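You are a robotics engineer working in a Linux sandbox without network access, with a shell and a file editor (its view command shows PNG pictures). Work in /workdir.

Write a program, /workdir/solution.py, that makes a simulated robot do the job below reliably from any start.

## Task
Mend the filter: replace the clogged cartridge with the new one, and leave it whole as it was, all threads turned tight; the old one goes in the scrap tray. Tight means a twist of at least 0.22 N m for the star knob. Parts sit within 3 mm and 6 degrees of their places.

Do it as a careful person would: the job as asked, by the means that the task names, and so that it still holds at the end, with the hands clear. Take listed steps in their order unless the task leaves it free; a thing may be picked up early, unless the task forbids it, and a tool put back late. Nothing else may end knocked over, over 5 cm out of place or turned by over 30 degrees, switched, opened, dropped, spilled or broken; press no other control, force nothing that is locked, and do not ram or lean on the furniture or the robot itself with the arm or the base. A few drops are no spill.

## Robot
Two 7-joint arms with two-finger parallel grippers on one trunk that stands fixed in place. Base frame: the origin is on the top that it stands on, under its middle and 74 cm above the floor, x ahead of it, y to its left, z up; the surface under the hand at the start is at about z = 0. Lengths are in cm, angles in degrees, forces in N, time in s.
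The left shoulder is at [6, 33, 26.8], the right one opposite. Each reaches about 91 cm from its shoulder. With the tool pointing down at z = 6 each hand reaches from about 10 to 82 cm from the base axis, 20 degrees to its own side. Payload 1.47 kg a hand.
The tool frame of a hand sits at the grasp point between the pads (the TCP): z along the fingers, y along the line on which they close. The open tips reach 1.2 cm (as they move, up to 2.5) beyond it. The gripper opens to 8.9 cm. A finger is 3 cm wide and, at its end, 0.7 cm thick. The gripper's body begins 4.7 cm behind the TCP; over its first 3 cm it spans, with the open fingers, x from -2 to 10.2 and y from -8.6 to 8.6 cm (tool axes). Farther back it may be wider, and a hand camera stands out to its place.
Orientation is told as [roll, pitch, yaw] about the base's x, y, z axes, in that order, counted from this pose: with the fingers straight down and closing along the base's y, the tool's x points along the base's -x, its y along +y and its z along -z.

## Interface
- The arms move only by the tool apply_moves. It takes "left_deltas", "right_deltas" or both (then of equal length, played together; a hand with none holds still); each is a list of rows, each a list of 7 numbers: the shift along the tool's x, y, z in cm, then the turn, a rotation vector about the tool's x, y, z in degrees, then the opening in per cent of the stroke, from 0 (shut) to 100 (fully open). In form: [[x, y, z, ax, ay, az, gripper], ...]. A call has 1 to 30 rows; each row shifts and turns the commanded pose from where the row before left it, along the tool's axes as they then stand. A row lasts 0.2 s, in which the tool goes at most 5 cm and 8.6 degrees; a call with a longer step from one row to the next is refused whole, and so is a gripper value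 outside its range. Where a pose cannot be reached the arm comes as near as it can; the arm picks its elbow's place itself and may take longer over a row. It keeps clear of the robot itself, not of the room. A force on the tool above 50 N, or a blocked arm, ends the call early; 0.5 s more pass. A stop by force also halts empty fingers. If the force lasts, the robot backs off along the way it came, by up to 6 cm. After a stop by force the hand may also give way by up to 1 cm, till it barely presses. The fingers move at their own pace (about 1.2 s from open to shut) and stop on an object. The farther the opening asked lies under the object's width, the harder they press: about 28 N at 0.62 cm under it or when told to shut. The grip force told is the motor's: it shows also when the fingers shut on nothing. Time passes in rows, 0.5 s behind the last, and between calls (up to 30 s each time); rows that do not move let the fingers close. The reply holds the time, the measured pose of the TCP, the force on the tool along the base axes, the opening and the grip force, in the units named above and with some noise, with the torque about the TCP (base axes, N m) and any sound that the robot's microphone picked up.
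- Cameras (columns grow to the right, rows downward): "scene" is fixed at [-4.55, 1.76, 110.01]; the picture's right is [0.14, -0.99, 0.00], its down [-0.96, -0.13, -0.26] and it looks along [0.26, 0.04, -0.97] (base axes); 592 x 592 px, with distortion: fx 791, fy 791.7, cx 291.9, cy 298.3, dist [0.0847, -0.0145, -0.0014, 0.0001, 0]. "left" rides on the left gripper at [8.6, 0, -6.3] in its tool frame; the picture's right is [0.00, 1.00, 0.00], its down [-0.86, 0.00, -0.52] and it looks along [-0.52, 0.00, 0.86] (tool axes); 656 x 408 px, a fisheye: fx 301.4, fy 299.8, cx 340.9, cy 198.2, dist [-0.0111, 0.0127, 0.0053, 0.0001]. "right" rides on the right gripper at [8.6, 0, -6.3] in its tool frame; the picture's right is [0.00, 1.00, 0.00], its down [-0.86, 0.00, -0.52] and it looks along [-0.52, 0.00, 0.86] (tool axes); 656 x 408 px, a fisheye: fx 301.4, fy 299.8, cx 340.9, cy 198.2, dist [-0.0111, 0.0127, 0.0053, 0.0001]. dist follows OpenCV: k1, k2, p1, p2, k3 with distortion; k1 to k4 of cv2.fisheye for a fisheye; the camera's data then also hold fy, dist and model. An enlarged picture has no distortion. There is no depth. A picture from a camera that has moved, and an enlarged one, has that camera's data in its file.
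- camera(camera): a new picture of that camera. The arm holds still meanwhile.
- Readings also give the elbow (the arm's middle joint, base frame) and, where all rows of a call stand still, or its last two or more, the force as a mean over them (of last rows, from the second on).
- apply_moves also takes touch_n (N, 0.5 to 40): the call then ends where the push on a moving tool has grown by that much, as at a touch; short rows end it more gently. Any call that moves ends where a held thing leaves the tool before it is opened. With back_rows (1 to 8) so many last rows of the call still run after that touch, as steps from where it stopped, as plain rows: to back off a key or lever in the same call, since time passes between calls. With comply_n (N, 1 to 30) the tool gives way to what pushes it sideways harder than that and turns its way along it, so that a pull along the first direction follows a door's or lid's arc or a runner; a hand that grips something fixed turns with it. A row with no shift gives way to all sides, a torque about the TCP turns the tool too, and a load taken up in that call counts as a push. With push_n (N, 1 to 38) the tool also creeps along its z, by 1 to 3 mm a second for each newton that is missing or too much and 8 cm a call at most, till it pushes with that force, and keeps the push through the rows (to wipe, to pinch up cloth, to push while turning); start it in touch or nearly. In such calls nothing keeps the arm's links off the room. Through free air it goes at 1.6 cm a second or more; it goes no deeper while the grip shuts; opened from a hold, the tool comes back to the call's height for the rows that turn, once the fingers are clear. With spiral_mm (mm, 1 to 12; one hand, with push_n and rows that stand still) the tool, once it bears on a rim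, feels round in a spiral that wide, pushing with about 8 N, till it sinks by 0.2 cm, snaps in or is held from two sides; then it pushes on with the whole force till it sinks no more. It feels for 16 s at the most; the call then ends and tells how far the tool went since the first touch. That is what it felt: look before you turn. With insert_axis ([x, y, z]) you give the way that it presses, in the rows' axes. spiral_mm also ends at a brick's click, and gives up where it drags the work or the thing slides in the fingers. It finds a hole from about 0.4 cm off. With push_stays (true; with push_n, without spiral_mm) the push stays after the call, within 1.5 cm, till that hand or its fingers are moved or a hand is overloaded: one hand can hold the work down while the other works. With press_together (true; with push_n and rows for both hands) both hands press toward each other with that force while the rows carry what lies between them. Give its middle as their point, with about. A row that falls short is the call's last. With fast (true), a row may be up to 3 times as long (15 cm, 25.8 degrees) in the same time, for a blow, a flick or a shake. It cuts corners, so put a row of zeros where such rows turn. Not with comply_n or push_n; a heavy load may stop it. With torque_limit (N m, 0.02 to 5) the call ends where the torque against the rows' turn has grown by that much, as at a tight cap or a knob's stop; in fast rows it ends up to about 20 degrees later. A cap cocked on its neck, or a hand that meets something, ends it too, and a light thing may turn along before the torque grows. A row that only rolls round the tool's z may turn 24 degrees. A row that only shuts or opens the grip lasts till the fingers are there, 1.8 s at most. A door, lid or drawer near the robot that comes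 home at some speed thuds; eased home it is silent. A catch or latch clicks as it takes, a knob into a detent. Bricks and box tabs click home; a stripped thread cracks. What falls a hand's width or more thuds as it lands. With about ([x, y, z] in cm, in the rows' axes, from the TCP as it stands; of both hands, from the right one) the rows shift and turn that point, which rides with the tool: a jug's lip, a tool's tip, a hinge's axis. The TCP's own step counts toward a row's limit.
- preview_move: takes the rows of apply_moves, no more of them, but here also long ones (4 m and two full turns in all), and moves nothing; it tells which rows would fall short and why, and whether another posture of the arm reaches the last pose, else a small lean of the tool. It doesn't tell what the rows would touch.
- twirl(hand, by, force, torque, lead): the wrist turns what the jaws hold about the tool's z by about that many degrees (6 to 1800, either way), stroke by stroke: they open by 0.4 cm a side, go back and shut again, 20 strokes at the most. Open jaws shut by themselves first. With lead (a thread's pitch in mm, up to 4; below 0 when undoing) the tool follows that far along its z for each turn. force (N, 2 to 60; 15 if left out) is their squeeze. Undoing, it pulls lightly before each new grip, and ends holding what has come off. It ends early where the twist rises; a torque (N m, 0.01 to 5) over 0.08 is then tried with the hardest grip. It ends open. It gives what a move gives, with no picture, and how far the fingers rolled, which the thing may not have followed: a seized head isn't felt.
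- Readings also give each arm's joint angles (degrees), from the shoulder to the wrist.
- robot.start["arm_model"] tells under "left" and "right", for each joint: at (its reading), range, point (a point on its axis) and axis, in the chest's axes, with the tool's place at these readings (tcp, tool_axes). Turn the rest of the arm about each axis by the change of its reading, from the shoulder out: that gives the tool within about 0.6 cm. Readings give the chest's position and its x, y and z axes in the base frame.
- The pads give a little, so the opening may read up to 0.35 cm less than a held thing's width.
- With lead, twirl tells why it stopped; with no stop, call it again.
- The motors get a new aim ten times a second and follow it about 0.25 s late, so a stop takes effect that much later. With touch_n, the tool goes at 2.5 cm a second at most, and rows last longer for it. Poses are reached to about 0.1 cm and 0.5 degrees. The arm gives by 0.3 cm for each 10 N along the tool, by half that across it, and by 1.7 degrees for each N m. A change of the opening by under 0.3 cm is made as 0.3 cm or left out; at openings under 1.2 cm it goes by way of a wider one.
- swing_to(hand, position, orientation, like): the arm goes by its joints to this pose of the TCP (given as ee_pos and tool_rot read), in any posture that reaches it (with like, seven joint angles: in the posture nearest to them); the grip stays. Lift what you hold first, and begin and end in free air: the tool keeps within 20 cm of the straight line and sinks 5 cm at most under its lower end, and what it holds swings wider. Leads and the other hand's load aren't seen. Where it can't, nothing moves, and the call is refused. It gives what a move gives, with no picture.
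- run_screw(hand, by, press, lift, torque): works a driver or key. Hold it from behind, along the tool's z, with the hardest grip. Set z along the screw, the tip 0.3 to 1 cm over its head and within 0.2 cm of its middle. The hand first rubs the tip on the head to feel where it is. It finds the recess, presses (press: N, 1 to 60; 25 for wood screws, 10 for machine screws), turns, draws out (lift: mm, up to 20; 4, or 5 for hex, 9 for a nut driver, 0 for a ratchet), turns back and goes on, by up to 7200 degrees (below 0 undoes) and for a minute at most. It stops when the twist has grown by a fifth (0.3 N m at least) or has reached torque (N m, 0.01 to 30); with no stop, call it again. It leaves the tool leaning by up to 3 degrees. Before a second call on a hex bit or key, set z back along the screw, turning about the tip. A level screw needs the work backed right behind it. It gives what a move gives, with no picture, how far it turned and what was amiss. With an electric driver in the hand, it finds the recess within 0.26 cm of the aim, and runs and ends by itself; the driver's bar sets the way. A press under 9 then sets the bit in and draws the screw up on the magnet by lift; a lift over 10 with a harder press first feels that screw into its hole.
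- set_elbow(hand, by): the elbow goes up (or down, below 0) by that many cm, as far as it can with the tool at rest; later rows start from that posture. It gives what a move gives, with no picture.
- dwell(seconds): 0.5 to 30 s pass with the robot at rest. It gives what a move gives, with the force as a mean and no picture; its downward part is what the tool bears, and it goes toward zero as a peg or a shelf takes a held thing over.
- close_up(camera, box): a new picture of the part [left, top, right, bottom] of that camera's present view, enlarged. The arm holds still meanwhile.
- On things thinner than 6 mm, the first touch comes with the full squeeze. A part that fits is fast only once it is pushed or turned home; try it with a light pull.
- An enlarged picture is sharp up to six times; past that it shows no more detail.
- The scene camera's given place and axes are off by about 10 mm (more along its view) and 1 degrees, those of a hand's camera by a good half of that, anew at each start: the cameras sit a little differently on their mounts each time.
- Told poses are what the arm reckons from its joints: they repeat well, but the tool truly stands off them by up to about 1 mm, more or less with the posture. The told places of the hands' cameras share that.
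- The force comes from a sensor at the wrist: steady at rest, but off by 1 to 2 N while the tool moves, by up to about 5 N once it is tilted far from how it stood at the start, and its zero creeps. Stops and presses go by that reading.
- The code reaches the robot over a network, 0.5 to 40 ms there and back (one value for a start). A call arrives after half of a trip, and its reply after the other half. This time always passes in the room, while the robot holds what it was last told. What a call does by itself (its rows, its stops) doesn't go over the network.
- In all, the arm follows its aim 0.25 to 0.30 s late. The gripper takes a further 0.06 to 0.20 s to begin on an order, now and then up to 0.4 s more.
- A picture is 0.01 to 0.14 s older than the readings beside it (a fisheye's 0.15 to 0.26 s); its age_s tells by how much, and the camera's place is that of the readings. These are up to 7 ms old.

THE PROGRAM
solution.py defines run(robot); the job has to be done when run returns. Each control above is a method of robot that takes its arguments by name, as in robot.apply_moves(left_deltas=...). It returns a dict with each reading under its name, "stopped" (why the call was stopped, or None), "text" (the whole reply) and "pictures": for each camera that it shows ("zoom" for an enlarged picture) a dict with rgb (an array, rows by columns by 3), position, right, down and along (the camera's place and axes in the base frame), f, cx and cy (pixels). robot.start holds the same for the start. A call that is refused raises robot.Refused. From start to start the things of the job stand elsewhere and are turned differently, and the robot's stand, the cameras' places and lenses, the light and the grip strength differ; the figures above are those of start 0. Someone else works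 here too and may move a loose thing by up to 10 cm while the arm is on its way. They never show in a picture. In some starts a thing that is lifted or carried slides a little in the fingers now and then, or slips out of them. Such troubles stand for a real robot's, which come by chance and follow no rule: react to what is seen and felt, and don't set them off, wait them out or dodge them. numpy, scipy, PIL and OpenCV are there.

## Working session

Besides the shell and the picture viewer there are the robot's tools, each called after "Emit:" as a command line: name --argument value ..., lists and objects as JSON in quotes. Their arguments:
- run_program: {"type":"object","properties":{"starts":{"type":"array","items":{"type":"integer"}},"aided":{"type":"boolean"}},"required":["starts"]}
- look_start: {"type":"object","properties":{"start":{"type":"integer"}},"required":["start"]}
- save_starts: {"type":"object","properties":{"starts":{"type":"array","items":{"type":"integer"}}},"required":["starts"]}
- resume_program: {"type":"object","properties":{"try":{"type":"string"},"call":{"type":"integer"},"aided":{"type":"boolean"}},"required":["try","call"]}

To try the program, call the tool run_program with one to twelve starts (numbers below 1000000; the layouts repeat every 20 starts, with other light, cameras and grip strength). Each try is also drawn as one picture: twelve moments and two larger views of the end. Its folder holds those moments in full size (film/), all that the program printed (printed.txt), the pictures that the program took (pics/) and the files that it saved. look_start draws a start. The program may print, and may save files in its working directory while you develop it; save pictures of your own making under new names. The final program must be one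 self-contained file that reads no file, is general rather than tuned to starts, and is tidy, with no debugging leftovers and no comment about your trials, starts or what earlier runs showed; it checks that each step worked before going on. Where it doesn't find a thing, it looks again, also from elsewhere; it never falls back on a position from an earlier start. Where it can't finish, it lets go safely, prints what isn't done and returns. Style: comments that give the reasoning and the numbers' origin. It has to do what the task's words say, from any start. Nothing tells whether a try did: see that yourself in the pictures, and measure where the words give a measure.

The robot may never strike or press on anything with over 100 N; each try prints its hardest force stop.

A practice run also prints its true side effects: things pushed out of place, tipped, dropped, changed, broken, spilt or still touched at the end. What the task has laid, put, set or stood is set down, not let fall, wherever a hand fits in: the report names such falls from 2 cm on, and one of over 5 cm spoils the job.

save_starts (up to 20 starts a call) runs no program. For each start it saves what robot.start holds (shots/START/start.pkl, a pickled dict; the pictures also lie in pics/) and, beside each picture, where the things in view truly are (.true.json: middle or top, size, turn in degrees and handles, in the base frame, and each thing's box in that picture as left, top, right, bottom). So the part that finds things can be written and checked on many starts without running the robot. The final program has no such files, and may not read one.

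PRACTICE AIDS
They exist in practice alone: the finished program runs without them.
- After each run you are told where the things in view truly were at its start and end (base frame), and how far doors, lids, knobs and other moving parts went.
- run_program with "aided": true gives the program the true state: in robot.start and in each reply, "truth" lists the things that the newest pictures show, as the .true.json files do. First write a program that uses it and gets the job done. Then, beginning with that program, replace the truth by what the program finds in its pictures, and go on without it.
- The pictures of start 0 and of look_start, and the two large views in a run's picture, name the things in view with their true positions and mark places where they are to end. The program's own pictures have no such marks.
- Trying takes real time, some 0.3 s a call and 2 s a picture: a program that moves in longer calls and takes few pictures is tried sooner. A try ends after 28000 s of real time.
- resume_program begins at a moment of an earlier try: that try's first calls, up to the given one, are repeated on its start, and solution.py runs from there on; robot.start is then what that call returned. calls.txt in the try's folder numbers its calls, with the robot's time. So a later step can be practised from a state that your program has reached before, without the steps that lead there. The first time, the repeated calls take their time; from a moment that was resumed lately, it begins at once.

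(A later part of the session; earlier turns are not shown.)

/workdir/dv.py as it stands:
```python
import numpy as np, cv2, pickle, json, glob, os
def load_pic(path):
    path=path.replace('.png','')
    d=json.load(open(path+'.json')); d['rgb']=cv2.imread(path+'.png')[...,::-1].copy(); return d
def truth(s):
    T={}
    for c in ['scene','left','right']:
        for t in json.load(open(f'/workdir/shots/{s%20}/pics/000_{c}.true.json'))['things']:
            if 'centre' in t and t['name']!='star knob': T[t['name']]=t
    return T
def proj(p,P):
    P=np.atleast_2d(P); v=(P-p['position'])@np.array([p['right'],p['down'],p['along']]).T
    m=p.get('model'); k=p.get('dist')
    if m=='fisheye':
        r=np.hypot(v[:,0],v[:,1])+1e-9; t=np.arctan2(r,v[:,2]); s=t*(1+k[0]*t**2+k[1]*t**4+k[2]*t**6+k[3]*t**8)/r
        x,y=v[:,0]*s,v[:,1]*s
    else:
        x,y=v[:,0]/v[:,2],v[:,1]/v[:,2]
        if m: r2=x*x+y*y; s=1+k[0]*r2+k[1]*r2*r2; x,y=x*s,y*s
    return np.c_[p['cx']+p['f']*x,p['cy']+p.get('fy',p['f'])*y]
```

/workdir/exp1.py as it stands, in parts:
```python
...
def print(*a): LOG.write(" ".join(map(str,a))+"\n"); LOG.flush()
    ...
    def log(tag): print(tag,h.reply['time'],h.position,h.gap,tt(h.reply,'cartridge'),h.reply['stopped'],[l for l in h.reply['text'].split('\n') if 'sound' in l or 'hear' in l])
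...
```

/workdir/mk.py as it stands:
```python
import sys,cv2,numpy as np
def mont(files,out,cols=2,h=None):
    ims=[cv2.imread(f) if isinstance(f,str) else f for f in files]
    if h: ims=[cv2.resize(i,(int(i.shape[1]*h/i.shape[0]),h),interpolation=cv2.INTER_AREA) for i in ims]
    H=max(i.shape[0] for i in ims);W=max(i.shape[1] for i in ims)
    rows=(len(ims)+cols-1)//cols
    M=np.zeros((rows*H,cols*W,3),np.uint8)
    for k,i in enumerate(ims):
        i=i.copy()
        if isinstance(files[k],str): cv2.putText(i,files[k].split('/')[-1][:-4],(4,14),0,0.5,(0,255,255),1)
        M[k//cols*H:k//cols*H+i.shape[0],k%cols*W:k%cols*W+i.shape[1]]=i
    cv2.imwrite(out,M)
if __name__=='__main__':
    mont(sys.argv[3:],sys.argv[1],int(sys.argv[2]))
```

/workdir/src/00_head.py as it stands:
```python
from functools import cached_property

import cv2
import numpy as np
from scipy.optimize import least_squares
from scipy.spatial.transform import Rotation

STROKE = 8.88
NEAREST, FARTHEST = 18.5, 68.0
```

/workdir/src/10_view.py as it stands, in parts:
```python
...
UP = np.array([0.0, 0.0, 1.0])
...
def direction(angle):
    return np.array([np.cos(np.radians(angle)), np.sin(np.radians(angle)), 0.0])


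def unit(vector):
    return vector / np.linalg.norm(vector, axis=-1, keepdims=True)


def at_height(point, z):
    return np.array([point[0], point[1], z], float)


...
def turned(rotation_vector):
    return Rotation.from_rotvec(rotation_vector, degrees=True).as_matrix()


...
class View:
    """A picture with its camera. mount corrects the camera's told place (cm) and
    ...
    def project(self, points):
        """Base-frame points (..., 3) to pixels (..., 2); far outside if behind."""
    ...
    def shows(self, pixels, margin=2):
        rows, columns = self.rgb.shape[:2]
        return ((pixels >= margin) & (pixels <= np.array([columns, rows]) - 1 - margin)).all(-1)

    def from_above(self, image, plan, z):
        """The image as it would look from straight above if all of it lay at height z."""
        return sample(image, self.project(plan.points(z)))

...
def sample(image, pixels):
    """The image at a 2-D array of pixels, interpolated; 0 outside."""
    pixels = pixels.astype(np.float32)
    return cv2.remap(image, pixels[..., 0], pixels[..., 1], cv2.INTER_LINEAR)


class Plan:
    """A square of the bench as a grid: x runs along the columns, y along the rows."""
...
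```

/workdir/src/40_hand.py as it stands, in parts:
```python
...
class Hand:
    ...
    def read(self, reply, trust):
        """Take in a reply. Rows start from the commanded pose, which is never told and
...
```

Emit:
run_program --starts '[0,6,9,10,11,13,14,15,17,18]' --aided true

```text
start 0: the program ran to its end; ended at 102 s after 71 calls; force stops 0; side effects: none; picture: runs/012_start0/film.png
truly, at the start (base frame, cm): cartridge middle [34.2, 32.8, 3.2], turned 28.0 degrees; filter cover middle [29.0, 12.0, 7.7], turned -90.0 degrees; star knob middle [29.0, 18.2, 12.0], turned -90.0 degrees; star knob middle [29.0, 5.8, 12.0], turned -90.0 degrees; clogged cartridge middle [29.0, 12.0, 6.2], turned -90.0 degrees; scrap tray top [21.6, -13.9, 0.4], turned -72.0 degrees; leaflet middle [54.5, 0.7, 13.3], turned -73.0 degrees; scrap tray middle [21.6, -13.9, 1.5], turned -72.0 degrees
truly, at the end (base frame, cm): cartridge middle [34.1, 32.8, 3.2], turned 28.0 degrees; filter cover middle [29.0, 12.0, 7.7], turned -90.0 degrees; star knob middle [29.0, 18.2, 12.0], turned -90.0 degrees; star knob middle [29.0, 5.8, 12.0], turned -90.0 degrees; clogged cartridge middle [29.0, 12.0, 6.2], turned -90.0 degrees; scrap tray top [21.6, -13.9, 0.4], turned -72.0 degrees; leaflet middle [54.5, 0.7, 13.3], turned -73.0 degrees; white strainer block middle [25.5, -80.5, 0.7], turned -90.0 degrees

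start 6: the program crashed; ended at 61 s after 40 calls; force stops 0; side effects: none; picture: runs/012_start6/film.png
truly, at the start (base frame, cm): cartridge middle [23.3, 28.2, 3.2], turned -108.0 degrees; filter cover middle [29.0, 12.0, 7.7], turned -90.0 degrees; star knob middle [29.0, 18.2, 12.0], turned -90.0 degrees; star knob middle [29.0, 5.8, 12.0], turned -90.0 degrees; clogged cartridge middle [29.0, 12.0, 6.2], turned -90.0 degrees; scrap tray top [17.4, -15.0, 0.4], turned -74.0 degrees; leaflet middle [56.2, 1.3, 13.3], turned -98.0 degrees
truly, at the end (base frame, cm): cartridge middle [23.3, 28.2, 3.2], turned -108.0 degrees; filter cover middle [29.0, 12.0, 7.7], turned -90.0 degrees; star knob middle [29.0, 18.2, 12.0], turned -90.0 degrees; star knob middle [29.0, 5.8, 12.0], turned -90.0 degrees; clogged cartridge middle [29.0, 12.0, 6.2], turned -90.0 degrees; scrap tray top [17.4, -15.0, 0.4], turned -74.0 degrees; leaflet middle [56.2, 1.3, 13.3], turned -98.0 degrees
Traceback (most recent call last):
  File "solution.py", line 361, in run
    h.travel(at_height(C,13),tool,20); h.move(at_height(C,13)); h.look()
    ~~~~~~~~^^^^^^^^^^^^^^^^^^^^^^^^^
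  File "solution.py", line 284, in travel
    self.follow([way[index] for index in picks[:-1]] + [(end, tool)])
    ~~~~~~~~~~~^^^^^^^^^^^^^^^^^^^^^^^^^^^^^^^^^^^^^^^^^^^^^^^^^^^^^^
  File "solution.py", line 236, in follow
    reply = self.robot.apply_moves(**{self.side + "_deltas": rows}, **options)
Refused: row 1 steps farther than a row can; nothing moved

start 9: the program ran to its end; ended at 105 s after 74 calls; force stops 0; side effects: none; picture: runs/012_start9/film.png
truly, at the start (base frame, cm): cartridge middle [32.4, 34.8, 3.2], turned -7.0 degrees; filter cover middle [29.0, 7.0, 7.7], turned -90.0 degrees; star knob middle [29.0, 13.2, 12.0], turned -90.0 degrees; star knob middle [29.0, 0.8, 12.0], turned -90.0 degrees; clogged cartridge middle [29.0, 7.0, 6.2], turned -90.0 degrees; scrap tray top [24.5, -20.5, 0.4], turned -121.0 degrees; leaflet middle [57.8, 4.5, 13.3], turned -95.0 degrees; scrap tray middle [24.5, -20.5, 1.5], turned -121.0 degrees
truly, at the end (base frame, cm): cartridge middle [32.4, 34.8, 3.2], turned -8.0 degrees; filter cover middle [29.0, 7.0, 7.7], turned -90.0 degrees; star knob middle [29.0, 13.2, 12.0], turned -90.0 degrees; star knob middle [29.0, 0.8, 12.0], turned -90.0 degrees; clogged cartridge middle [29.0, 7.0, 6.2], turned -90.0 degrees; scrap tray top [24.5, -20.5, 0.4], turned -121.0 degrees; leaflet middle [57.8, 4.5, 13.3], turned -95.0 degrees

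start 10: the program ran to its end; ended at 96 s after 69 calls; force stops 0; side effects: none; picture: runs/012_start10/film.png
truly, at the start (base frame, cm): cartridge middle [35.8, 15.0, 3.2], turned 106.0 degrees; filter cover middle [29.0, 2.0, 7.7], turned -90.0 degrees; star knob middle [29.0, 8.2, 12.0], turned -90.0 degrees; star knob middle [29.0, -4.2, 12.0], turned -90.0 degrees; clogged cartridge middle [29.0, 2.0, 6.2], turned -90.0 degrees; scrap tray top [31.7, -26.2, 0.4], turned -110.0 degrees; scrap tray middle [31.7, -26.2, 1.5], turned -110.0 degrees; leaflet middle [59.1, -1.4, 13.3], turned -97.0 degrees
truly, at the end (base frame, cm): cartridge middle [35.8, 15.0, 3.2], turned 106.0 degrees; filter cover middle [29.0, 2.0, 7.7], turned -90.0 degrees; star knob middle [29.0, 8.2, 12.0], turned -90.0 degrees; star knob middle [29.0, -4.2, 12.0], turned -90.0 degrees; clogged cartridge middle [29.0, 2.0, 6.2], turned -90.0 degrees; scrap tray top [31.7, -26.2, 0.4], turned -110.0 degrees; leaflet middle [59.1, -1.4, 13.3], turned -97.0 degrees; scrap tray middle [31.7, -26.2, 1.5], turned -110.0 degrees

start 11: the program crashed; ended at 61 s after 42 calls; force stops 0; side effects: none; picture: runs/012_start11/film.png
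truly, at the start (base frame, cm): cartridge middle [18.9, 21.5, 3.2], turned 49.0 degrees; filter cover middle [29.0, 7.0, 7.7], turned -90.0 degrees; star knob middle [29.0, 13.2, 12.0], turned -90.0 degrees; star knob middle [29.0, 0.8, 12.0], turned -90.0 degrees; clogged cartridge middle [29.0, 7.0, 6.2], turned -90.0 degrees; scrap tray top [29.3, -17.8, 0.4], turned -96.0 degrees; leaflet middle [49.5, 19.7, 13.3], turned -99.0 degrees; scrap tray middle [29.3, -17.8, 1.5], turned -96.0 degrees
truly, at the end (base frame, cm): cartridge middle [18.9, 21.5, 3.2], turned 49.0 degrees; filter cover middle [29.0, 7.0, 7.7], turned -90.0 degrees; star knob middle [29.0, 13.2, 12.0], turned -90.0 degrees; star knob middle [29.0, 0.8, 12.0], turned -90.0 degrees; clogged cartridge middle [29.0, 7.0, 6.2], turned -90.0 degrees; scrap tray top [29.3, -17.8, 0.4], turned -96.0 degrees; leaflet middle [49.5, 19.7, 13.3], turned -99.0 degrees; scrap tray middle [29.3, -17.8, 1.5], turned -96.0 degrees
Traceback (most recent call last):
  File "solution.py", line 361, in run
    h.travel(at_height(C,13),tool,20); h.move(at_height(C,13)); h.look()
    ~~~~~~~~^^^^^^^^^^^^^^^^^^^^^^^^^
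  File "solution.py", line 284, in travel
    self.follow([way[index] for index in picks[:-1]] + [(end, tool)])
    ~~~~~~~~~~~^^^^^^^^^^^^^^^^^^^^^^^^^^^^^^^^^^^^^^^^^^^^^^^^^^^^^^
  File "solution.py", line 236, in follow
    reply = self.robot.apply_moves(**{self.side + "_deltas": rows}, **options)
Refused: row 1 steps farther than a row can; nothing moved

start 13: the program ran to its end; ended at 103 s after 70 calls; force stops 0; side effects: none; picture: runs/012_start13/film.png
truly, at the start (base frame, cm): cartridge middle [33.2, 26.9, 3.2], turned 146.0 degrees; filter cover middle [29.0, 12.0, 7.7], turned -90.0 degrees; star knob middle [29.0, 18.2, 12.0], turned -90.0 degrees; star knob middle [29.0, 5.8, 12.0], turned -90.0 degrees; clogged cartridge middle [29.0, 12.0, 6.2], turned -90.0 degrees; scrap tray top [19.7, -14.3, 0.4], turned -96.0 degrees; leaflet middle [53.5, 4.2, 13.3], turned -94.0 degrees
truly, at the end (base frame, cm): cartridge middle [33.2, 27.0, 3.2], turned 145.0 degrees; filter cover middle [29.0, 12.0, 7.7], turned -90.0 degrees; star knob middle [29.0, 18.2, 12.0], turned -90.0 degrees; star knob middle [29.0, 5.8, 12.0], turned -90.0 degrees; clogged cartridge middle [29.0, 12.0, 6.2], turned -90.0 degrees; scrap tray top [19.7, -14.3, 0.4], turned -96.0 degrees; leaflet middle [53.5, 4.2, 13.3], turned -94.0 degrees; white strainer block middle [25.5, -80.5, 0.7], turned -90.0 degrees

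start 14: the program crashed; ended at 64 s after 42 calls; force stops 0; side effects: none; picture: runs/012_start14/film.png
truly, at the start (base frame, cm): cartridge middle [22.5, 25.5, 3.2], turned 36.0 degrees; filter cover middle [29.0, 2.0, 7.7], turned -90.0 degrees; star knob middle [29.0, 8.2, 12.0], turned -90.0 degrees; star knob middle [29.0, -4.2, 12.0], turned -90.0 degrees; clogged cartridge middle [29.0, 2.0, 6.2], turned -90.0 degrees; scrap tray top [26.6, -24.1, 0.4], turned -85.0 degrees; leaflet middle [50.3, -1.3, 13.3], turned -86.0 degrees; scrap tray middle [26.6, -24.1, 1.5], turned -85.0 degrees
truly, at the end (base frame, cm): cartridge middle [22.5, 25.5, 3.2], turned 36.0 degrees; filter cover middle [29.0, 2.0, 7.7], turned -90.0 degrees; star knob middle [29.0, 8.2, 12.0], turned -90.0 degrees; star knob middle [29.0, -4.2, 12.0], turned -90.0 degrees; clogged cartridge middle [29.0, 2.0, 6.2], turned -90.0 degrees; scrap tray top [26.6, -24.1, 0.4], turned -85.0 degrees; leaflet middle [50.3, -1.3, 13.3], turned -86.0 degrees
Traceback (most recent call last):
  File "solution.py", line 361, in run
    h.travel(at_height(C,13),tool,20); h.move(at_height(C,13)); h.look()
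    ~~~~~~~~^^^^^^^^^^^^^^^^^^^^^^^^^
  File "solution.py", line 284, in travel
    self.follow([way[index] for index in picks[:-1]] + [(end, tool)])
    ~~~~~~~~~~~^^^^^^^^^^^^^^^^^^^^^^^^^^^^^^^^^^^^^^^^^^^^^^^^^^^^^^
  File "solution.py", line 236, in follow
    reply = self.robot.apply_moves(**{self.side + "_deltas": rows}, **options)
Refused: row 1 steps farther than a row can; nothing moved

start 15: the program ran to its end; ended at 97 s after 73 calls; force stops 0; side effects: none; picture: runs/012_start15/film.png
truly, at the start (base frame, cm): cartridge middle [17.6, 15.5, 3.2], turned 103.0 degrees; filter cover middle [29.0, 7.0, 7.7], turned -90.0 degrees; star knob middle [29.0, 13.2, 12.0], turned -90.0 degrees; star knob middle [29.0, 0.8, 12.0], turned -90.0 degrees; clogged cartridge middle [29.0, 7.0, 6.2], turned -90.0 degrees; scrap tray top [25.0, -12.7, 0.4], turned -91.0 degrees; leaflet middle [57.5, -2.6, 13.3], turned -98.0 degrees; scrap tray middle [25.0, -12.7, 1.5], turned -91.0 degrees
truly, at the end (base frame, cm): cartridge middle [17.6, 15.5, 3.2], turned 109.0 degrees; filter cover middle [29.0, 7.0, 7.7], turned -90.0 degrees; star knob middle [29.0, 13.2, 12.0], turned -90.0 degrees; star knob middle [29.0, 0.8, 12.0], turned -90.0 degrees; clogged cartridge middle [29.0, 7.0, 6.2], turned -90.0 degrees; scrap tray top [25.0, -12.7, 0.4], turned -91.0 degrees; scrap tray middle [25.0, -12.7, 1.5], turned -91.0 degrees; leaflet middle [57.5, -2.6, 13.3], turned -98.0 degrees

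start 17: the program ran to its end; ended at 101 s after 70 calls; force stops 0; side effects: none; picture: runs/012_start17/film.png
truly, at the start (base frame, cm): cartridge middle [30.0, 29.1, 3.2], turned 19.0 degrees; filter cover middle [24.0, -3.0, 7.7], turned -90.0 degrees; star knob middle [24.0, 3.2, 12.0], turned -90.0 degrees; star knob middle [24.0, -9.2, 12.0], turned -90.0 degrees; clogged cartridge middle [24.0, -3.0, 6.2], turned -90.0 degrees; scrap tray top [29.5, -31.1, 0.4], turned -111.0 degrees; leaflet middle [46.4, 3.8, 13.3], turned -85.0 degrees; scrap tray middle [29.5, -31.1, 1.5], turned -111.0 degrees
truly, at the end (base frame, cm): cartridge middle [30.2, 29.1, 3.2], turned 25.0 degrees; filter cover middle [24.0, -3.0, 7.7], turned -90.0 degrees; star knob middle [24.0, 3.2, 12.0], turned -90.0 degrees; star knob middle [24.0, -9.2, 12.0], turned -90.0 degrees; clogged cartridge middle [24.0, -3.0, 6.2], turned -90.0 degrees; scrap tray top [29.5, -31.1, 0.4], turned -111.0 degrees; leaflet middle [46.4, 3.8, 13.3], turned -85.0 degrees

start 18: the program crashed; ended at 65 s after 43 calls; force stops 0; side effects: none; picture: runs/012_start18/film.png
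truly, at the start (base frame, cm): cartridge middle [16.7, 23.1, 3.2], turned -67.0 degrees; filter cover middle [24.0, -8.0, 7.7], turned -90.0 degrees; star knob middle [24.0, -1.8, 12.0], turned -90.0 degrees; star knob middle [24.0, -14.2, 12.0], turned -90.0 degrees; clogged cartridge middle [24.0, -8.0, 6.2], turned -90.0 degrees; scrap tray top [24.7, -32.1, 0.4], turned -97.0 degrees; leaflet middle [58.8, 3.4, 13.3], turned -88.0 degrees; scrap tray middle [24.7, -32.1, 1.5], turned -97.0 degrees
truly, at the end (base frame, cm): cartridge middle [16.7, 23.1, 3.2], turned -67.0 degrees; filter cover middle [24.0, -8.0, 7.7], turned -90.0 degrees; star knob middle [24.0, -1.8, 12.0], turned -90.0 degrees; star knob middle [24.0, -14.2, 12.0], turned -90.0 degrees; clogged cartridge middle [24.0, -8.0, 6.2], turned -90.0 degrees; scrap tray top [24.7, -32.1, 0.4], turned -97.0 degrees; leaflet middle [58.8, 3.4, 13.3], turned -88.0 degrees
Traceback (most recent call last):
  File "solution.py", line 361, in run
    h.travel(at_height(C,13),tool,20); h.move(at_height(C,13)); h.look()
    ~~~~~~~~^^^^^^^^^^^^^^^^^^^^^^^^^
  File "solution.py", line 284, in travel
    self.follow([way[index] for index in picks[:-1]] + [(end, tool)])
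    ~~~~~~~~~~~^^^^^^^^^^^^^^^^^^^^^^^^^^^^^^^^^^^^^^^^^^^^^^^^^^^^^^
  File "solution.py", line 236, in follow
    reply = self.robot.apply_moves(**{self.side + "_deltas": rows}, **options)
Refused: row 1 steps farther than a row can; nothing moved
```

View /workdir/v/a.png

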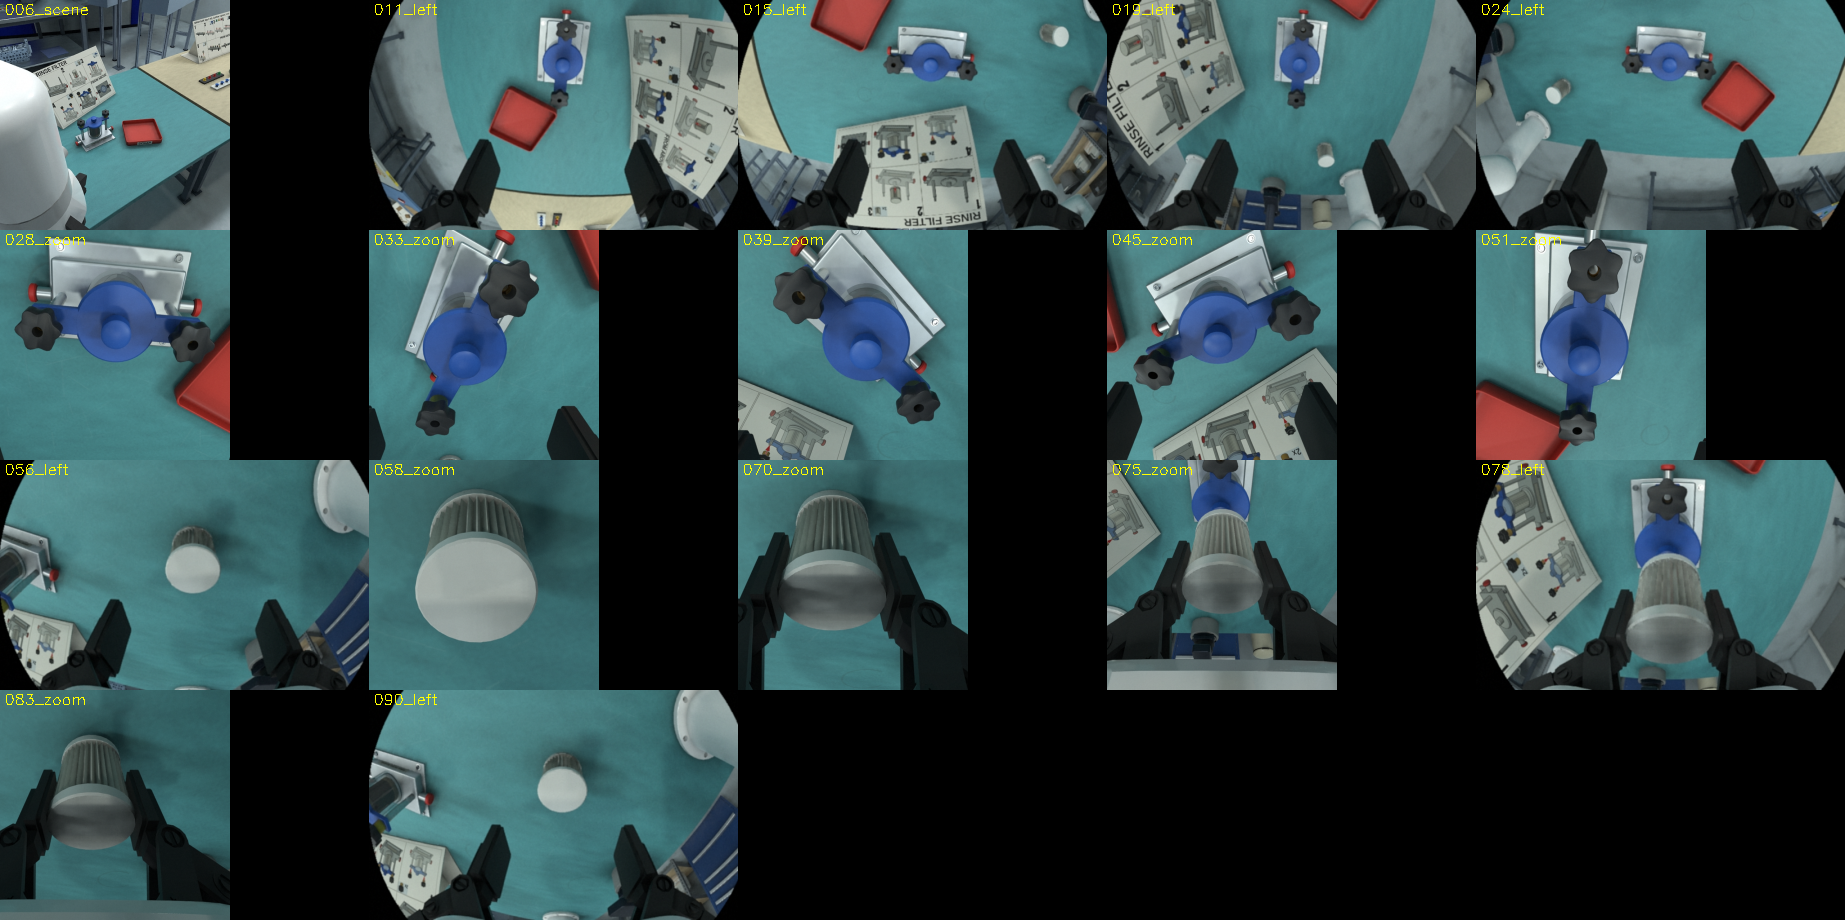

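```bash
cd /workdir; for s in 0 9 10 13 15 17; do echo $s; cut -c1-110 runs/012_start$s/log.txt | sed -n '1p;6p;8p'; done; tail -4 runs/012_start18/calls.txt; cat runs/012_start18/log.txt runs/012_start6/log.txt; python3 -c "
from mk import *
import glob
f=[sorted(glob.glob(f'runs/012_start{s}/film/*.png'))[-1] for s in (6,11,14,18)]
mont(f,'v/a.png',4,h=330)"
```

```text
0
left
over 86.3 [28.95 11.97 20.92] 4.93 [([29.0, 12.1, 18.6], 0)] None []
low 94.7 [34.21 32.79  6.95] 4.93 [([34.1, 32.8, 4.6], 0)] None []
9
left
over 89.0 [28.83  6.9  20.82] 4.84 [([28.8, 6.9, 18.5], 0)] None []
low 97.6 [32.4  34.81  7.  ] 4.84 [([32.4, 34.8, 4.1], 0)] None []
10
left
over 81.0 [29.01  1.93 20.99] 4.93 [([29.0, 1.9, 18.7], 0)] None []
low 88.1 [35.88 14.96  6.98] 4.93 [([35.8, 15.0, 4.7], 0)] None []
13
left
over 86.6 [28.98 11.94 20.92] 4.91 [([29.0, 12.0, 18.6], 0)] None []
low 94.8 [33.22 26.92  6.95] 4.91 [([33.2, 27.0, 4.7], 0)] None []
15
right
over 83.4 [29.08  7.06 20.94] 4.9 [([29.0, 7.0, 18.6], 0)] None []
low 89.4 [17.62 15.46  6.96] 4.86 [([17.6, 15.5, 4.6], 0)] None []
17
left
over 85.7 [23.99 -2.99 20.96] 4.88 [([24.0, -3.0, 18.6], 0)] None []
low 94.7 [30.17 29.12  7.25] 4.88 [([30.2, 29.1, 3.2], 0)] None []
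39 59.0 s apply_moves
40 60.0 s dwell
41 60.0 s close_up
42 65.2 s apply_moves
right
right
```

View /workdir/v/a.png

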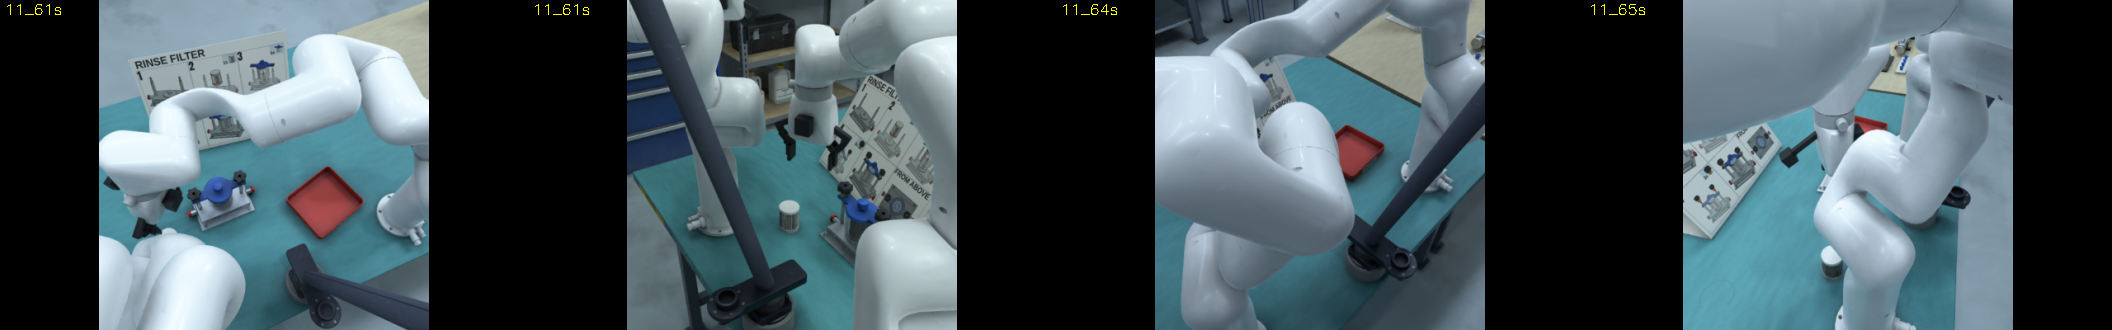

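```bash
cd /workdir; cut -c1-100 runs/012_start9/log.txt | tail -7;  cut -c1-100 runs/012_start17/log.txt | tail -7
cat > geo.py <<'E'
exec(open('src/00_head.py').read()); exec(open('src/10_view.py').read())
from dv import *
from mk import mont
def top(path,c,z,half,res=0.01,gamma=0.6,mount=np.zeros(6)):
    v=View(load_pic(path),mount); pl=Plan(c,half,res)
    im=v.from_above(v.rgb,pl,z); return (255*(im/255.)**gamma).astype(np.uint8)[...,::-1].copy(),pl
a,pl=top('runs/002_start0/pics/010_zoom',[29,5.6],13.5,2.5)
b,_=top('runs/006_start0/pics/036_zoom',[36,-6.1],3.0,2.5)
c=cv2.imread('runs/006_start0/pics/027_zoom.png'); c=(255*(c/255.)**0.5).astype(np.uint8)
d=cv2.imread('runs/007_start0/pics/076_zoom.png')[0:330,170:560]
mont([a,b,c,d],'v/a.png',4,h=480)
E
python3 geo.py
```

```text
grasp 82.3 [32.4  34.83  5.5 ] 4.84 [([32.4, 34.8, 3.2], 0)] None []
up 84.5 [32.35 34.78 21.05] 4.84 [([32.3, 34.8, 18.7], 0)] None []
over 89.0 [28.83  6.9  20.82] 4.84 [([28.8, 6.9, 18.5], 0)] None []
back 95.7 [32.4  34.76 20.99] 4.84 [([32.4, 34.8, 18.1], 0)] None []
low 97.6 [32.4  34.81  7.  ] 4.84 [([32.4, 34.8, 4.1], 0)] None []
down 100.4 [32.47 34.77  6.06] 4.84 [([32.4, 34.8, 3.2], 0)] stopped in row 6 (left hand): the force
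end 104.8 [32.38 34.77 15.01] 7.52 [([32.4, 34.8, 3.2], 0)] None []
grasp 79.3 [30.02 29.13  5.51] 4.92 [([30.0, 29.1, 3.2], 0)] None []
up 81.5 [29.96 29.09 20.99] 4.92 [([30.0, 29.1, 18.7], 0)] None []
over 85.7 [23.99 -2.99 20.96] 4.88 [([24.0, -3.0, 18.6], 0)] None []
back 92.0 [30.03 29.11 21.05] 4.88 [([30.0, 29.1, 18.7], 0)] None []
low 94.7 [30.17 29.12  7.25] 4.88 [([30.2, 29.1, 3.2], 0)] None []
down 96.8 [30.15 29.13  7.25] 4.88 [([30.2, 29.1, 3.2], 0)] stopped in row 2 (left hand): the force 
end 101.3 [30.1  29.15 15.02] 7.48 [([30.2, 29.1, 3.2], 0)] None []
```

View /workdir/v/a.png

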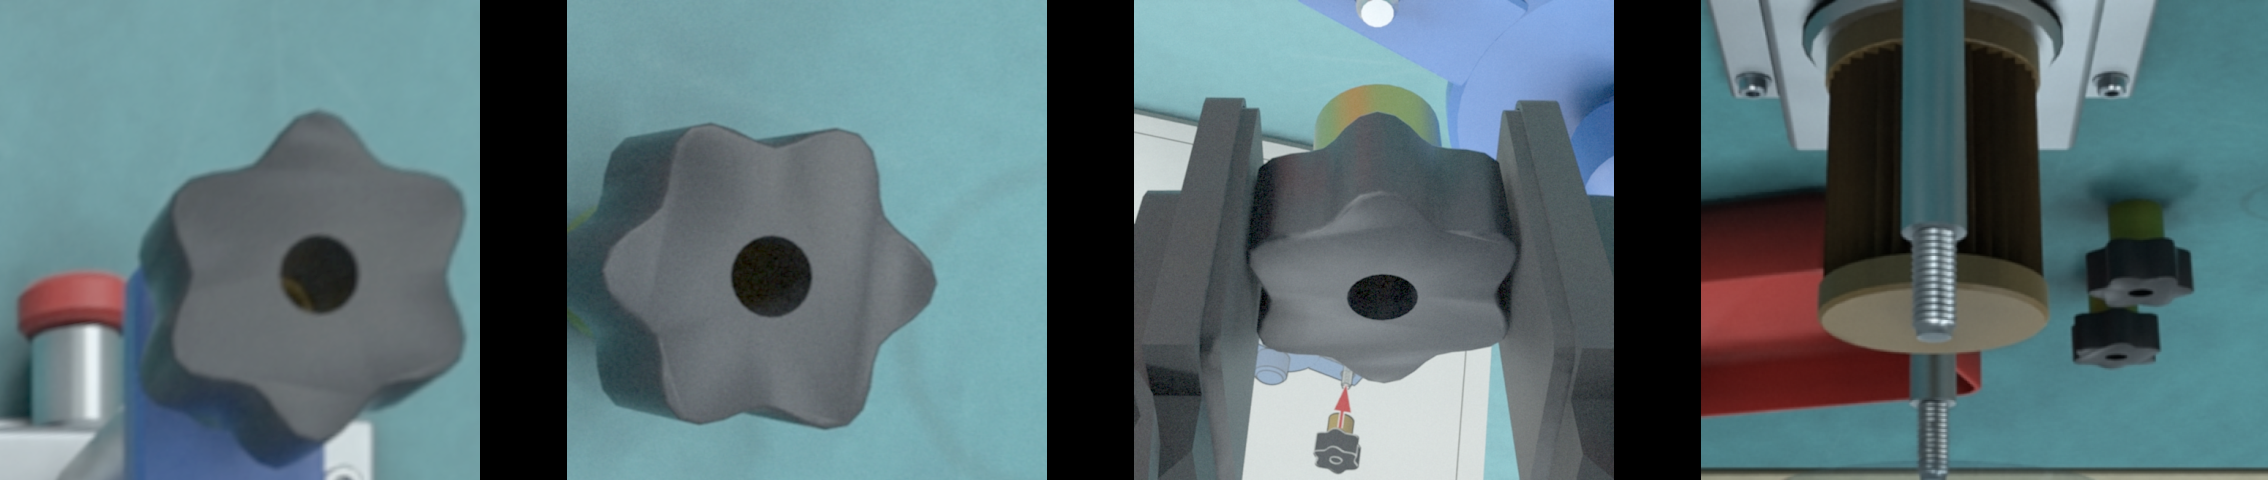

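```bash
cd /workdir; cat > src/20_shape.py <<'E'
# --------------------------------------------------------------------------
# Measuring a part: its edges are laid on those in a picture
# --------------------------------------------------------------------------

class Pose:
    """Where a part is: the middle of its foot, and its axes (z through its top)."""

    def __init__(self, foot, axes=np.eye(3)):
        self.foot, self.axes = np.array(foot, float), axes

    def __call__(self, points):
        return self.foot + np.asarray(points) @ self.axes.T

    @property
    def tilt(self):
        return np.degrees(np.arccos(np.clip(self.axes[2, 2], -1, 1)))

    def moved(self, step, frame, pivot):
        """Shifted by step[:3] and turned by step[3:6] about a point of its own, both along
        the axes of frame, and spun by step[6] about its own axis."""
        axes = turned(frame @ step[3:6]) @ self.axes @ turned(UP * step[6])
        return Pose(self(pivot) + frame @ step[:3] - axes @ pivot, axes)

    def seen_from(self, position, axes):
        return Pose((self.foot - position) @ axes, axes.T @ self.axes)

    def carried_by(self, position, axes):
        return Pose(position + axes @ self.foot, axes @ self.axes)


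def edge(outline, z, face):
    """Edge points along a closed, anticlockwise outline at a height, as rows of
    point, tangent and the normals of the two faces that meet there. face is +1 for the
    rim of a top, -1 for that of an underside, and 0 where only the wall shows."""
    points = np.c_[outline, np.full(len(outline), z)]
    tangents = unit(np.roll(points, -1, 0) - np.roll(points, 1, 0))
    walls = np.cross(tangents, UP)
    return np.stack([points, tangents, walls, walls * (face == 0) + face * UP], 1)


def ring(radius, count, x=0.0, lobe=0.0):
    angles = np.linspace(0, 2 * np.pi, count, endpoint=False)
    radii = radius + lobe * np.cos(6 * angles)
    return np.c_[x + radii * np.cos(angles), radii * np.sin(angles)]


def hole(radius, count, z, x=0.0):
    """The rim of a hole in a top: it shows only from above."""
    rim = edge(ring(radius, count, x), z, 1)
    rim[:, 2] = UP
    return rim


class Shape:
    """A part's edges, and discs (height, radius) of it that hide edges behind them."""

    def __init__(self, edges, discs):
        self.edges, self.discs = np.concatenate(edges), discs

    def outline(self, view, pose):
        """Pixels and normals of the edges at a pose, and which of them can be seen."""
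        points, tangents, walls, faces = np.moveaxis(self.edges, 1, 0)
        sight = (view.position - pose.foot) @ pose.axes - points
        seen = np.maximum((unit(sight) * walls).sum(1), (unit(sight) * faces).sum(1)) > 0.1
        for z, radius in self.discs:
            share = (z - points[:, 2]) / sight[:, 2]
            through = np.hypot(*(points + share[:, None] * sight)[:, :2].T) < radius
            seen &= ~(through & (share > 1e-3) & (share < 1))
        pixels = view.project(pose(points))
        along = view.project(pose(points + 0.01 * tangents)) - pixels + 1e-9
        return pixels, unit(along[:, ::-1] * [1, -1]), seen & view.shows(pixels)


class EdgeFit:
    """Finds the pose at which a shape's edges lie on those of a picture. Poses are
    steps from a guess, as Pose.moved takes them."""

    def __init__(self, view, shape, guess, pivot, frame=np.eye(3)):
        self.view, self.shape = view, shape
        self.pose_at = lambda step: guess.moved(step, frame, pivot)
        # The logarithm makes an edge on the black knob count like one on the white cap.
        self.image = np.log(view.rgb.astype(np.float32) + 25)
        ends = view.project(guess(pivot) + np.outer([0, 0.1], view.axes[0]))
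        self.scale = 10 * np.linalg.norm(ends[1] - ends[0])  # pixels to the cm at the part

    def slopes(self, blur):
        """How the three colours change per cm across and down the blurred picture."""
        smooth = cv2.GaussianBlur(self.image, (0, 0), max(0.8, blur * self.scale))
        return [cv2.Sobel(smooth, cv2.CV_32F, *order, scale=self.scale / 8) for order in ((1, 0), (0, 1))]

    @staticmethod
    def strength(slopes, pixels, normals):
        across, down = (sample(slope, pixels) for slope in slopes)
        return np.linalg.norm(across * normals[..., :1] + down * normals[..., 1:], axis=-1)

    def search(self, ranges, keep):
        """The best few steps on a grid; ranges maps an index of the step to its values."""
        steps = np.zeros((np.prod([len(values) for values in ranges.values()]), 7))
        steps[:, list(ranges)] = list(product(*ranges.values()))
        slopes = self.slopes(0.07)
        scores = []
        for step in steps:
            pixels, normals, seen = self.shape.outline(self.view, self.pose_at(step))
            strength = self.strength(slopes, pixels[None], normals[None])[0]
            scores.append((np.tanh(strength / 1.5) * seen).sum() / max(seen.sum(), 30))
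        return steps[np.argsort(scores)[::-1][:keep]]

    def refine(self, step, leeway, slopes):
        """Draw each edge point to the nearest strong edge, in an ever narrower band.
        leeway is how far each part of the step may be expected to go; 0 holds it."""
        step, free = step.copy(), np.flatnonzero(leeway)
        for band in (0.25, 0.15, 0.1, 0.06, 0.06):
            pixels, normals, seen = self.shape.outline(self.view, self.pose_at(step))
            if seen.sum() < 20:
                return 0.0, step
            points, pixels, normals = self.shape.edges[seen, 0], pixels[seen], normals[seen]
            offsets = np.linspace(-band, band, 41)
            lines = pixels[:, None] + self.scale * offsets[:, None] * normals[:, None]
            strength = self.strength(slopes, lines, normals[:, None])
            peak = (strength * np.exp(-(offsets / band) ** 2)).argmax(1)
            rows = np.arange(len(peak))
            found, weight = lines[rows, peak], np.tanh(strength[rows, peak] / 2.5)

            def gaps(values):
                step[free] = values
                shift = self.view.project(self.pose_at(step)(points)) - found
                return (shift * normals).sum(1) / self.scale

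            # Edges are good to about 0.2 mm; those farther off belong to something else.
            step[free] = least_squares(
                lambda values: np.r_[gaps(values) * weight / 0.02, values / leeway[free]],
                step[free], loss="soft_l1", x_scale=leeway[free], max_nfev=8).x
        return float((weight * np.exp(-(gaps(step[free]) / 0.04) ** 2)).mean()), step

    def best(self, ranges, leeway, keep=4):
        """The best pose, and the share of its edges that the picture bears out."""
        slopes = self.slopes(0.02)
        score, step = max((self.refine(step, np.array(leeway, float), slopes)
                           for step in self.search(ranges, keep)), key=lambda fit: fit[0])
        return self.pose_at(step), score


def spread(reach, step):
    count = int(np.ceil(reach / step))
    return np.arange(-count, count + 1) * step


E
cat > src/00_head.py <<'E'
from functools import cached_property
from itertools import product

import cv2
import numpy as np
from scipy.optimize import least_squares
from scipy.spatial.transform import Rotation

STROKE = 8.88
NEAREST, FARTHEST = 18.5, 68.0
E
cat > dl.py <<'E'
import glob,time
for f in sorted(glob.glob('/workdir/src/[0-3]*.py')): exec(open(f).read())
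from dv import *
from mk import mont
def overlay(view,shape,pose,gamma=0.6,im=None,col=(0,0,255)):
    if im is None: im=(255*(view.rgb/255.)**gamma).astype(np.uint8)[...,::-1].copy()
    px,n,seen=shape.outline(view,pose)
    for p in px[seen]: cv2.circle(im,(int(round(p[0]*16)),int(round(p[1]*16))),20,col,-1,cv2.LINE_AA,4)
    return im
RUNS=sorted(glob.glob('/workdir/runs/01[12]_start*'),key=lambda r:int(r.split('start')[1]))
def snum(r): return int(r.split('start')[1])
E
cat > cal.py <<'E'
from dl import *
KNOB=Shape([edge(ring(1.525,48,lobe=0.175),3.0,1),edge(ring(1.525,48,lobe=0.175),1.8,-1),hole(0.42,48,3.0),edge(ring(0.9,36),0,-1)],[(1.8,1.45),(3,1.35)])
out={}
for r in RUNS:
    s=snum(r); T=truth(s); F=np.array(T['filter cover']['centre']); ax=direction(T['filter cover']['yaw'])
    pics=[load_pic(f) for f in sorted(glob.glob(r+'/pics/*zoom.png'))[:5]]
    t0=time.time()
    px=[];sc=[]
    for p in pics:
        v=View(p)
        for e in(-1,1):
            g=Pose(at_height(F+e*6.2*ax,10.5),turned(UP*T['filter cover']['yaw']))
            pose,score=EdgeFit(v,KNOB,g,UP*3).best({0:spread(1.2,0.15),1:spread(1.2,0.15)},[3,3,2,2,2,0,30],keep=2)
            px.append(v.project(pose(UP*3))); sc.append(score)
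    px=np.array(px).reshape(5,2,2)
    def res(x):
        o=[]
        for p,q in zip(pics,px):
            v=View(p,x[:6]); P=np.array([[x[6],x[7],13.5]])+np.outer([-6.2,6.2],direction(x[8]))
            o.append(((v.project(P)-q)/p['f']*np.linalg.norm(P-v.position,axis=1)[:,None]).ravel())
        return np.concatenate(o)
    f=least_squares(res,[0,0,0,0,0,0,F[0],F[1],T['filter cover']['yaw']])
    print(s,f.x[:6].round(2),'F',(f.x[6:8]-F[:2]).round(3),round(f.x[8]-T['filter cover']['yaw'],2),'rms',round(f.fun.std(),3),round(abs(f.fun).max(),3),'sc',np.round([min(sc),np.mean(sc)],2),round(time.time()-t0,1))
    out[r]=f.x
pickle.dump(out,open('cal.pkl','wb'))
E
python3 cal.py
```

```text
0 [ 1.57 -0.43 -0.9   0.07  4.82 -8.23] F [0.052 0.004] -9.5 rms 0.014 0.028 sc [0.82 0.87] 1.4
1 [-0.81  0.54  0.31  0.51 -2.52  4.96] F [0.042 0.005] 5.67 rms 0.01 0.023 sc [0.83 0.88] 1.4
2 [ -3.99   0.72  -1.15  -0.18 -12.29  20.55] F [-0.173  0.056] 23.09 rms 0.013 0.03 sc [0.85 0.89] 1.4
3 [-2.96  0.51 -0.62  0.16 -7.66 14.2 ] F [0.067 0.064] 16.69 rms 0.01 0.02 sc [0.84 0.88] 1.4
4 [-0.85  0.26  0.13  0.12 -0.83  2.1 ] F [0.031 0.049] 1.9 rms 0.007 0.014 sc [0.82 0.88] 1.4
5 [-0.18  0.07  0.54  0.37 -1.27  3.58] F [0.053 0.018] 4.17 rms 0.009 0.018 sc [0.83 0.87] 1.4
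6 [ -4.41   1.25   0.59   0.04 -17.21  28.18] F [-0.086 -0.098] 32.93 rms 0.006 0.012 sc [0.84 0.88] 1.5
7 [-1.44  0.33  1.31  0.77 -5.12  8.02] F [0.008 0.105] 9.15 rms 0.009 0.018 sc [0.82 0.87] 1.5
9 [  2.11   0.32  -0.76  -0.09   8.98 -14.47] F [0.036 0.014] -17.04 rms 0.01 0.018 sc [0.83 0.88] 1.4
10 [ 0.82  0.36 -1.15 -0.26  3.95 -6.57] F [ 0.02  -0.016] -8.21 rms 0.008 0.015 sc [0.84 0.88] 1.3
11 [ 0.67  0.22 -1.11  0.3   4.76 -8.42] F [ 0.051 -0.19 ] -10.05 rms 0.008 0.017 sc [0.86 0.89] 1.4
13 [ 0.43  0.39  1.16  0.18  1.33 -2.57] F [-0.029  0.038] -3.26 rms 0.007 0.015 sc [0.81 0.88] 1.4
14 [ 0.75 -0.94 -0.38  0.24  0.98 -2.27] F [0.125 0.039] -2.14 rms 0.007 0.012 sc [0.84 0.88] 1.4
15 [  5.01   1.43   1.69  -0.15  19.85 -34.24] F [-0.071  0.059] -39.56 rms 0.011 0.032 sc [0.82 0.87] 1.5
17 [  1.83   0.1   -0.81   0.77   8.09 -11.88] F [0.017 0.03 ] -14.19 rms 0.006 0.014 sc [0.84 0.88] 1.5
18 [-0.99 -0.26  0.3   0.83 -3.16  5.86] F [ 0.002 -0.093] 6.54 rms 0.006 0.012 sc [0.83 0.87] 1.4
```

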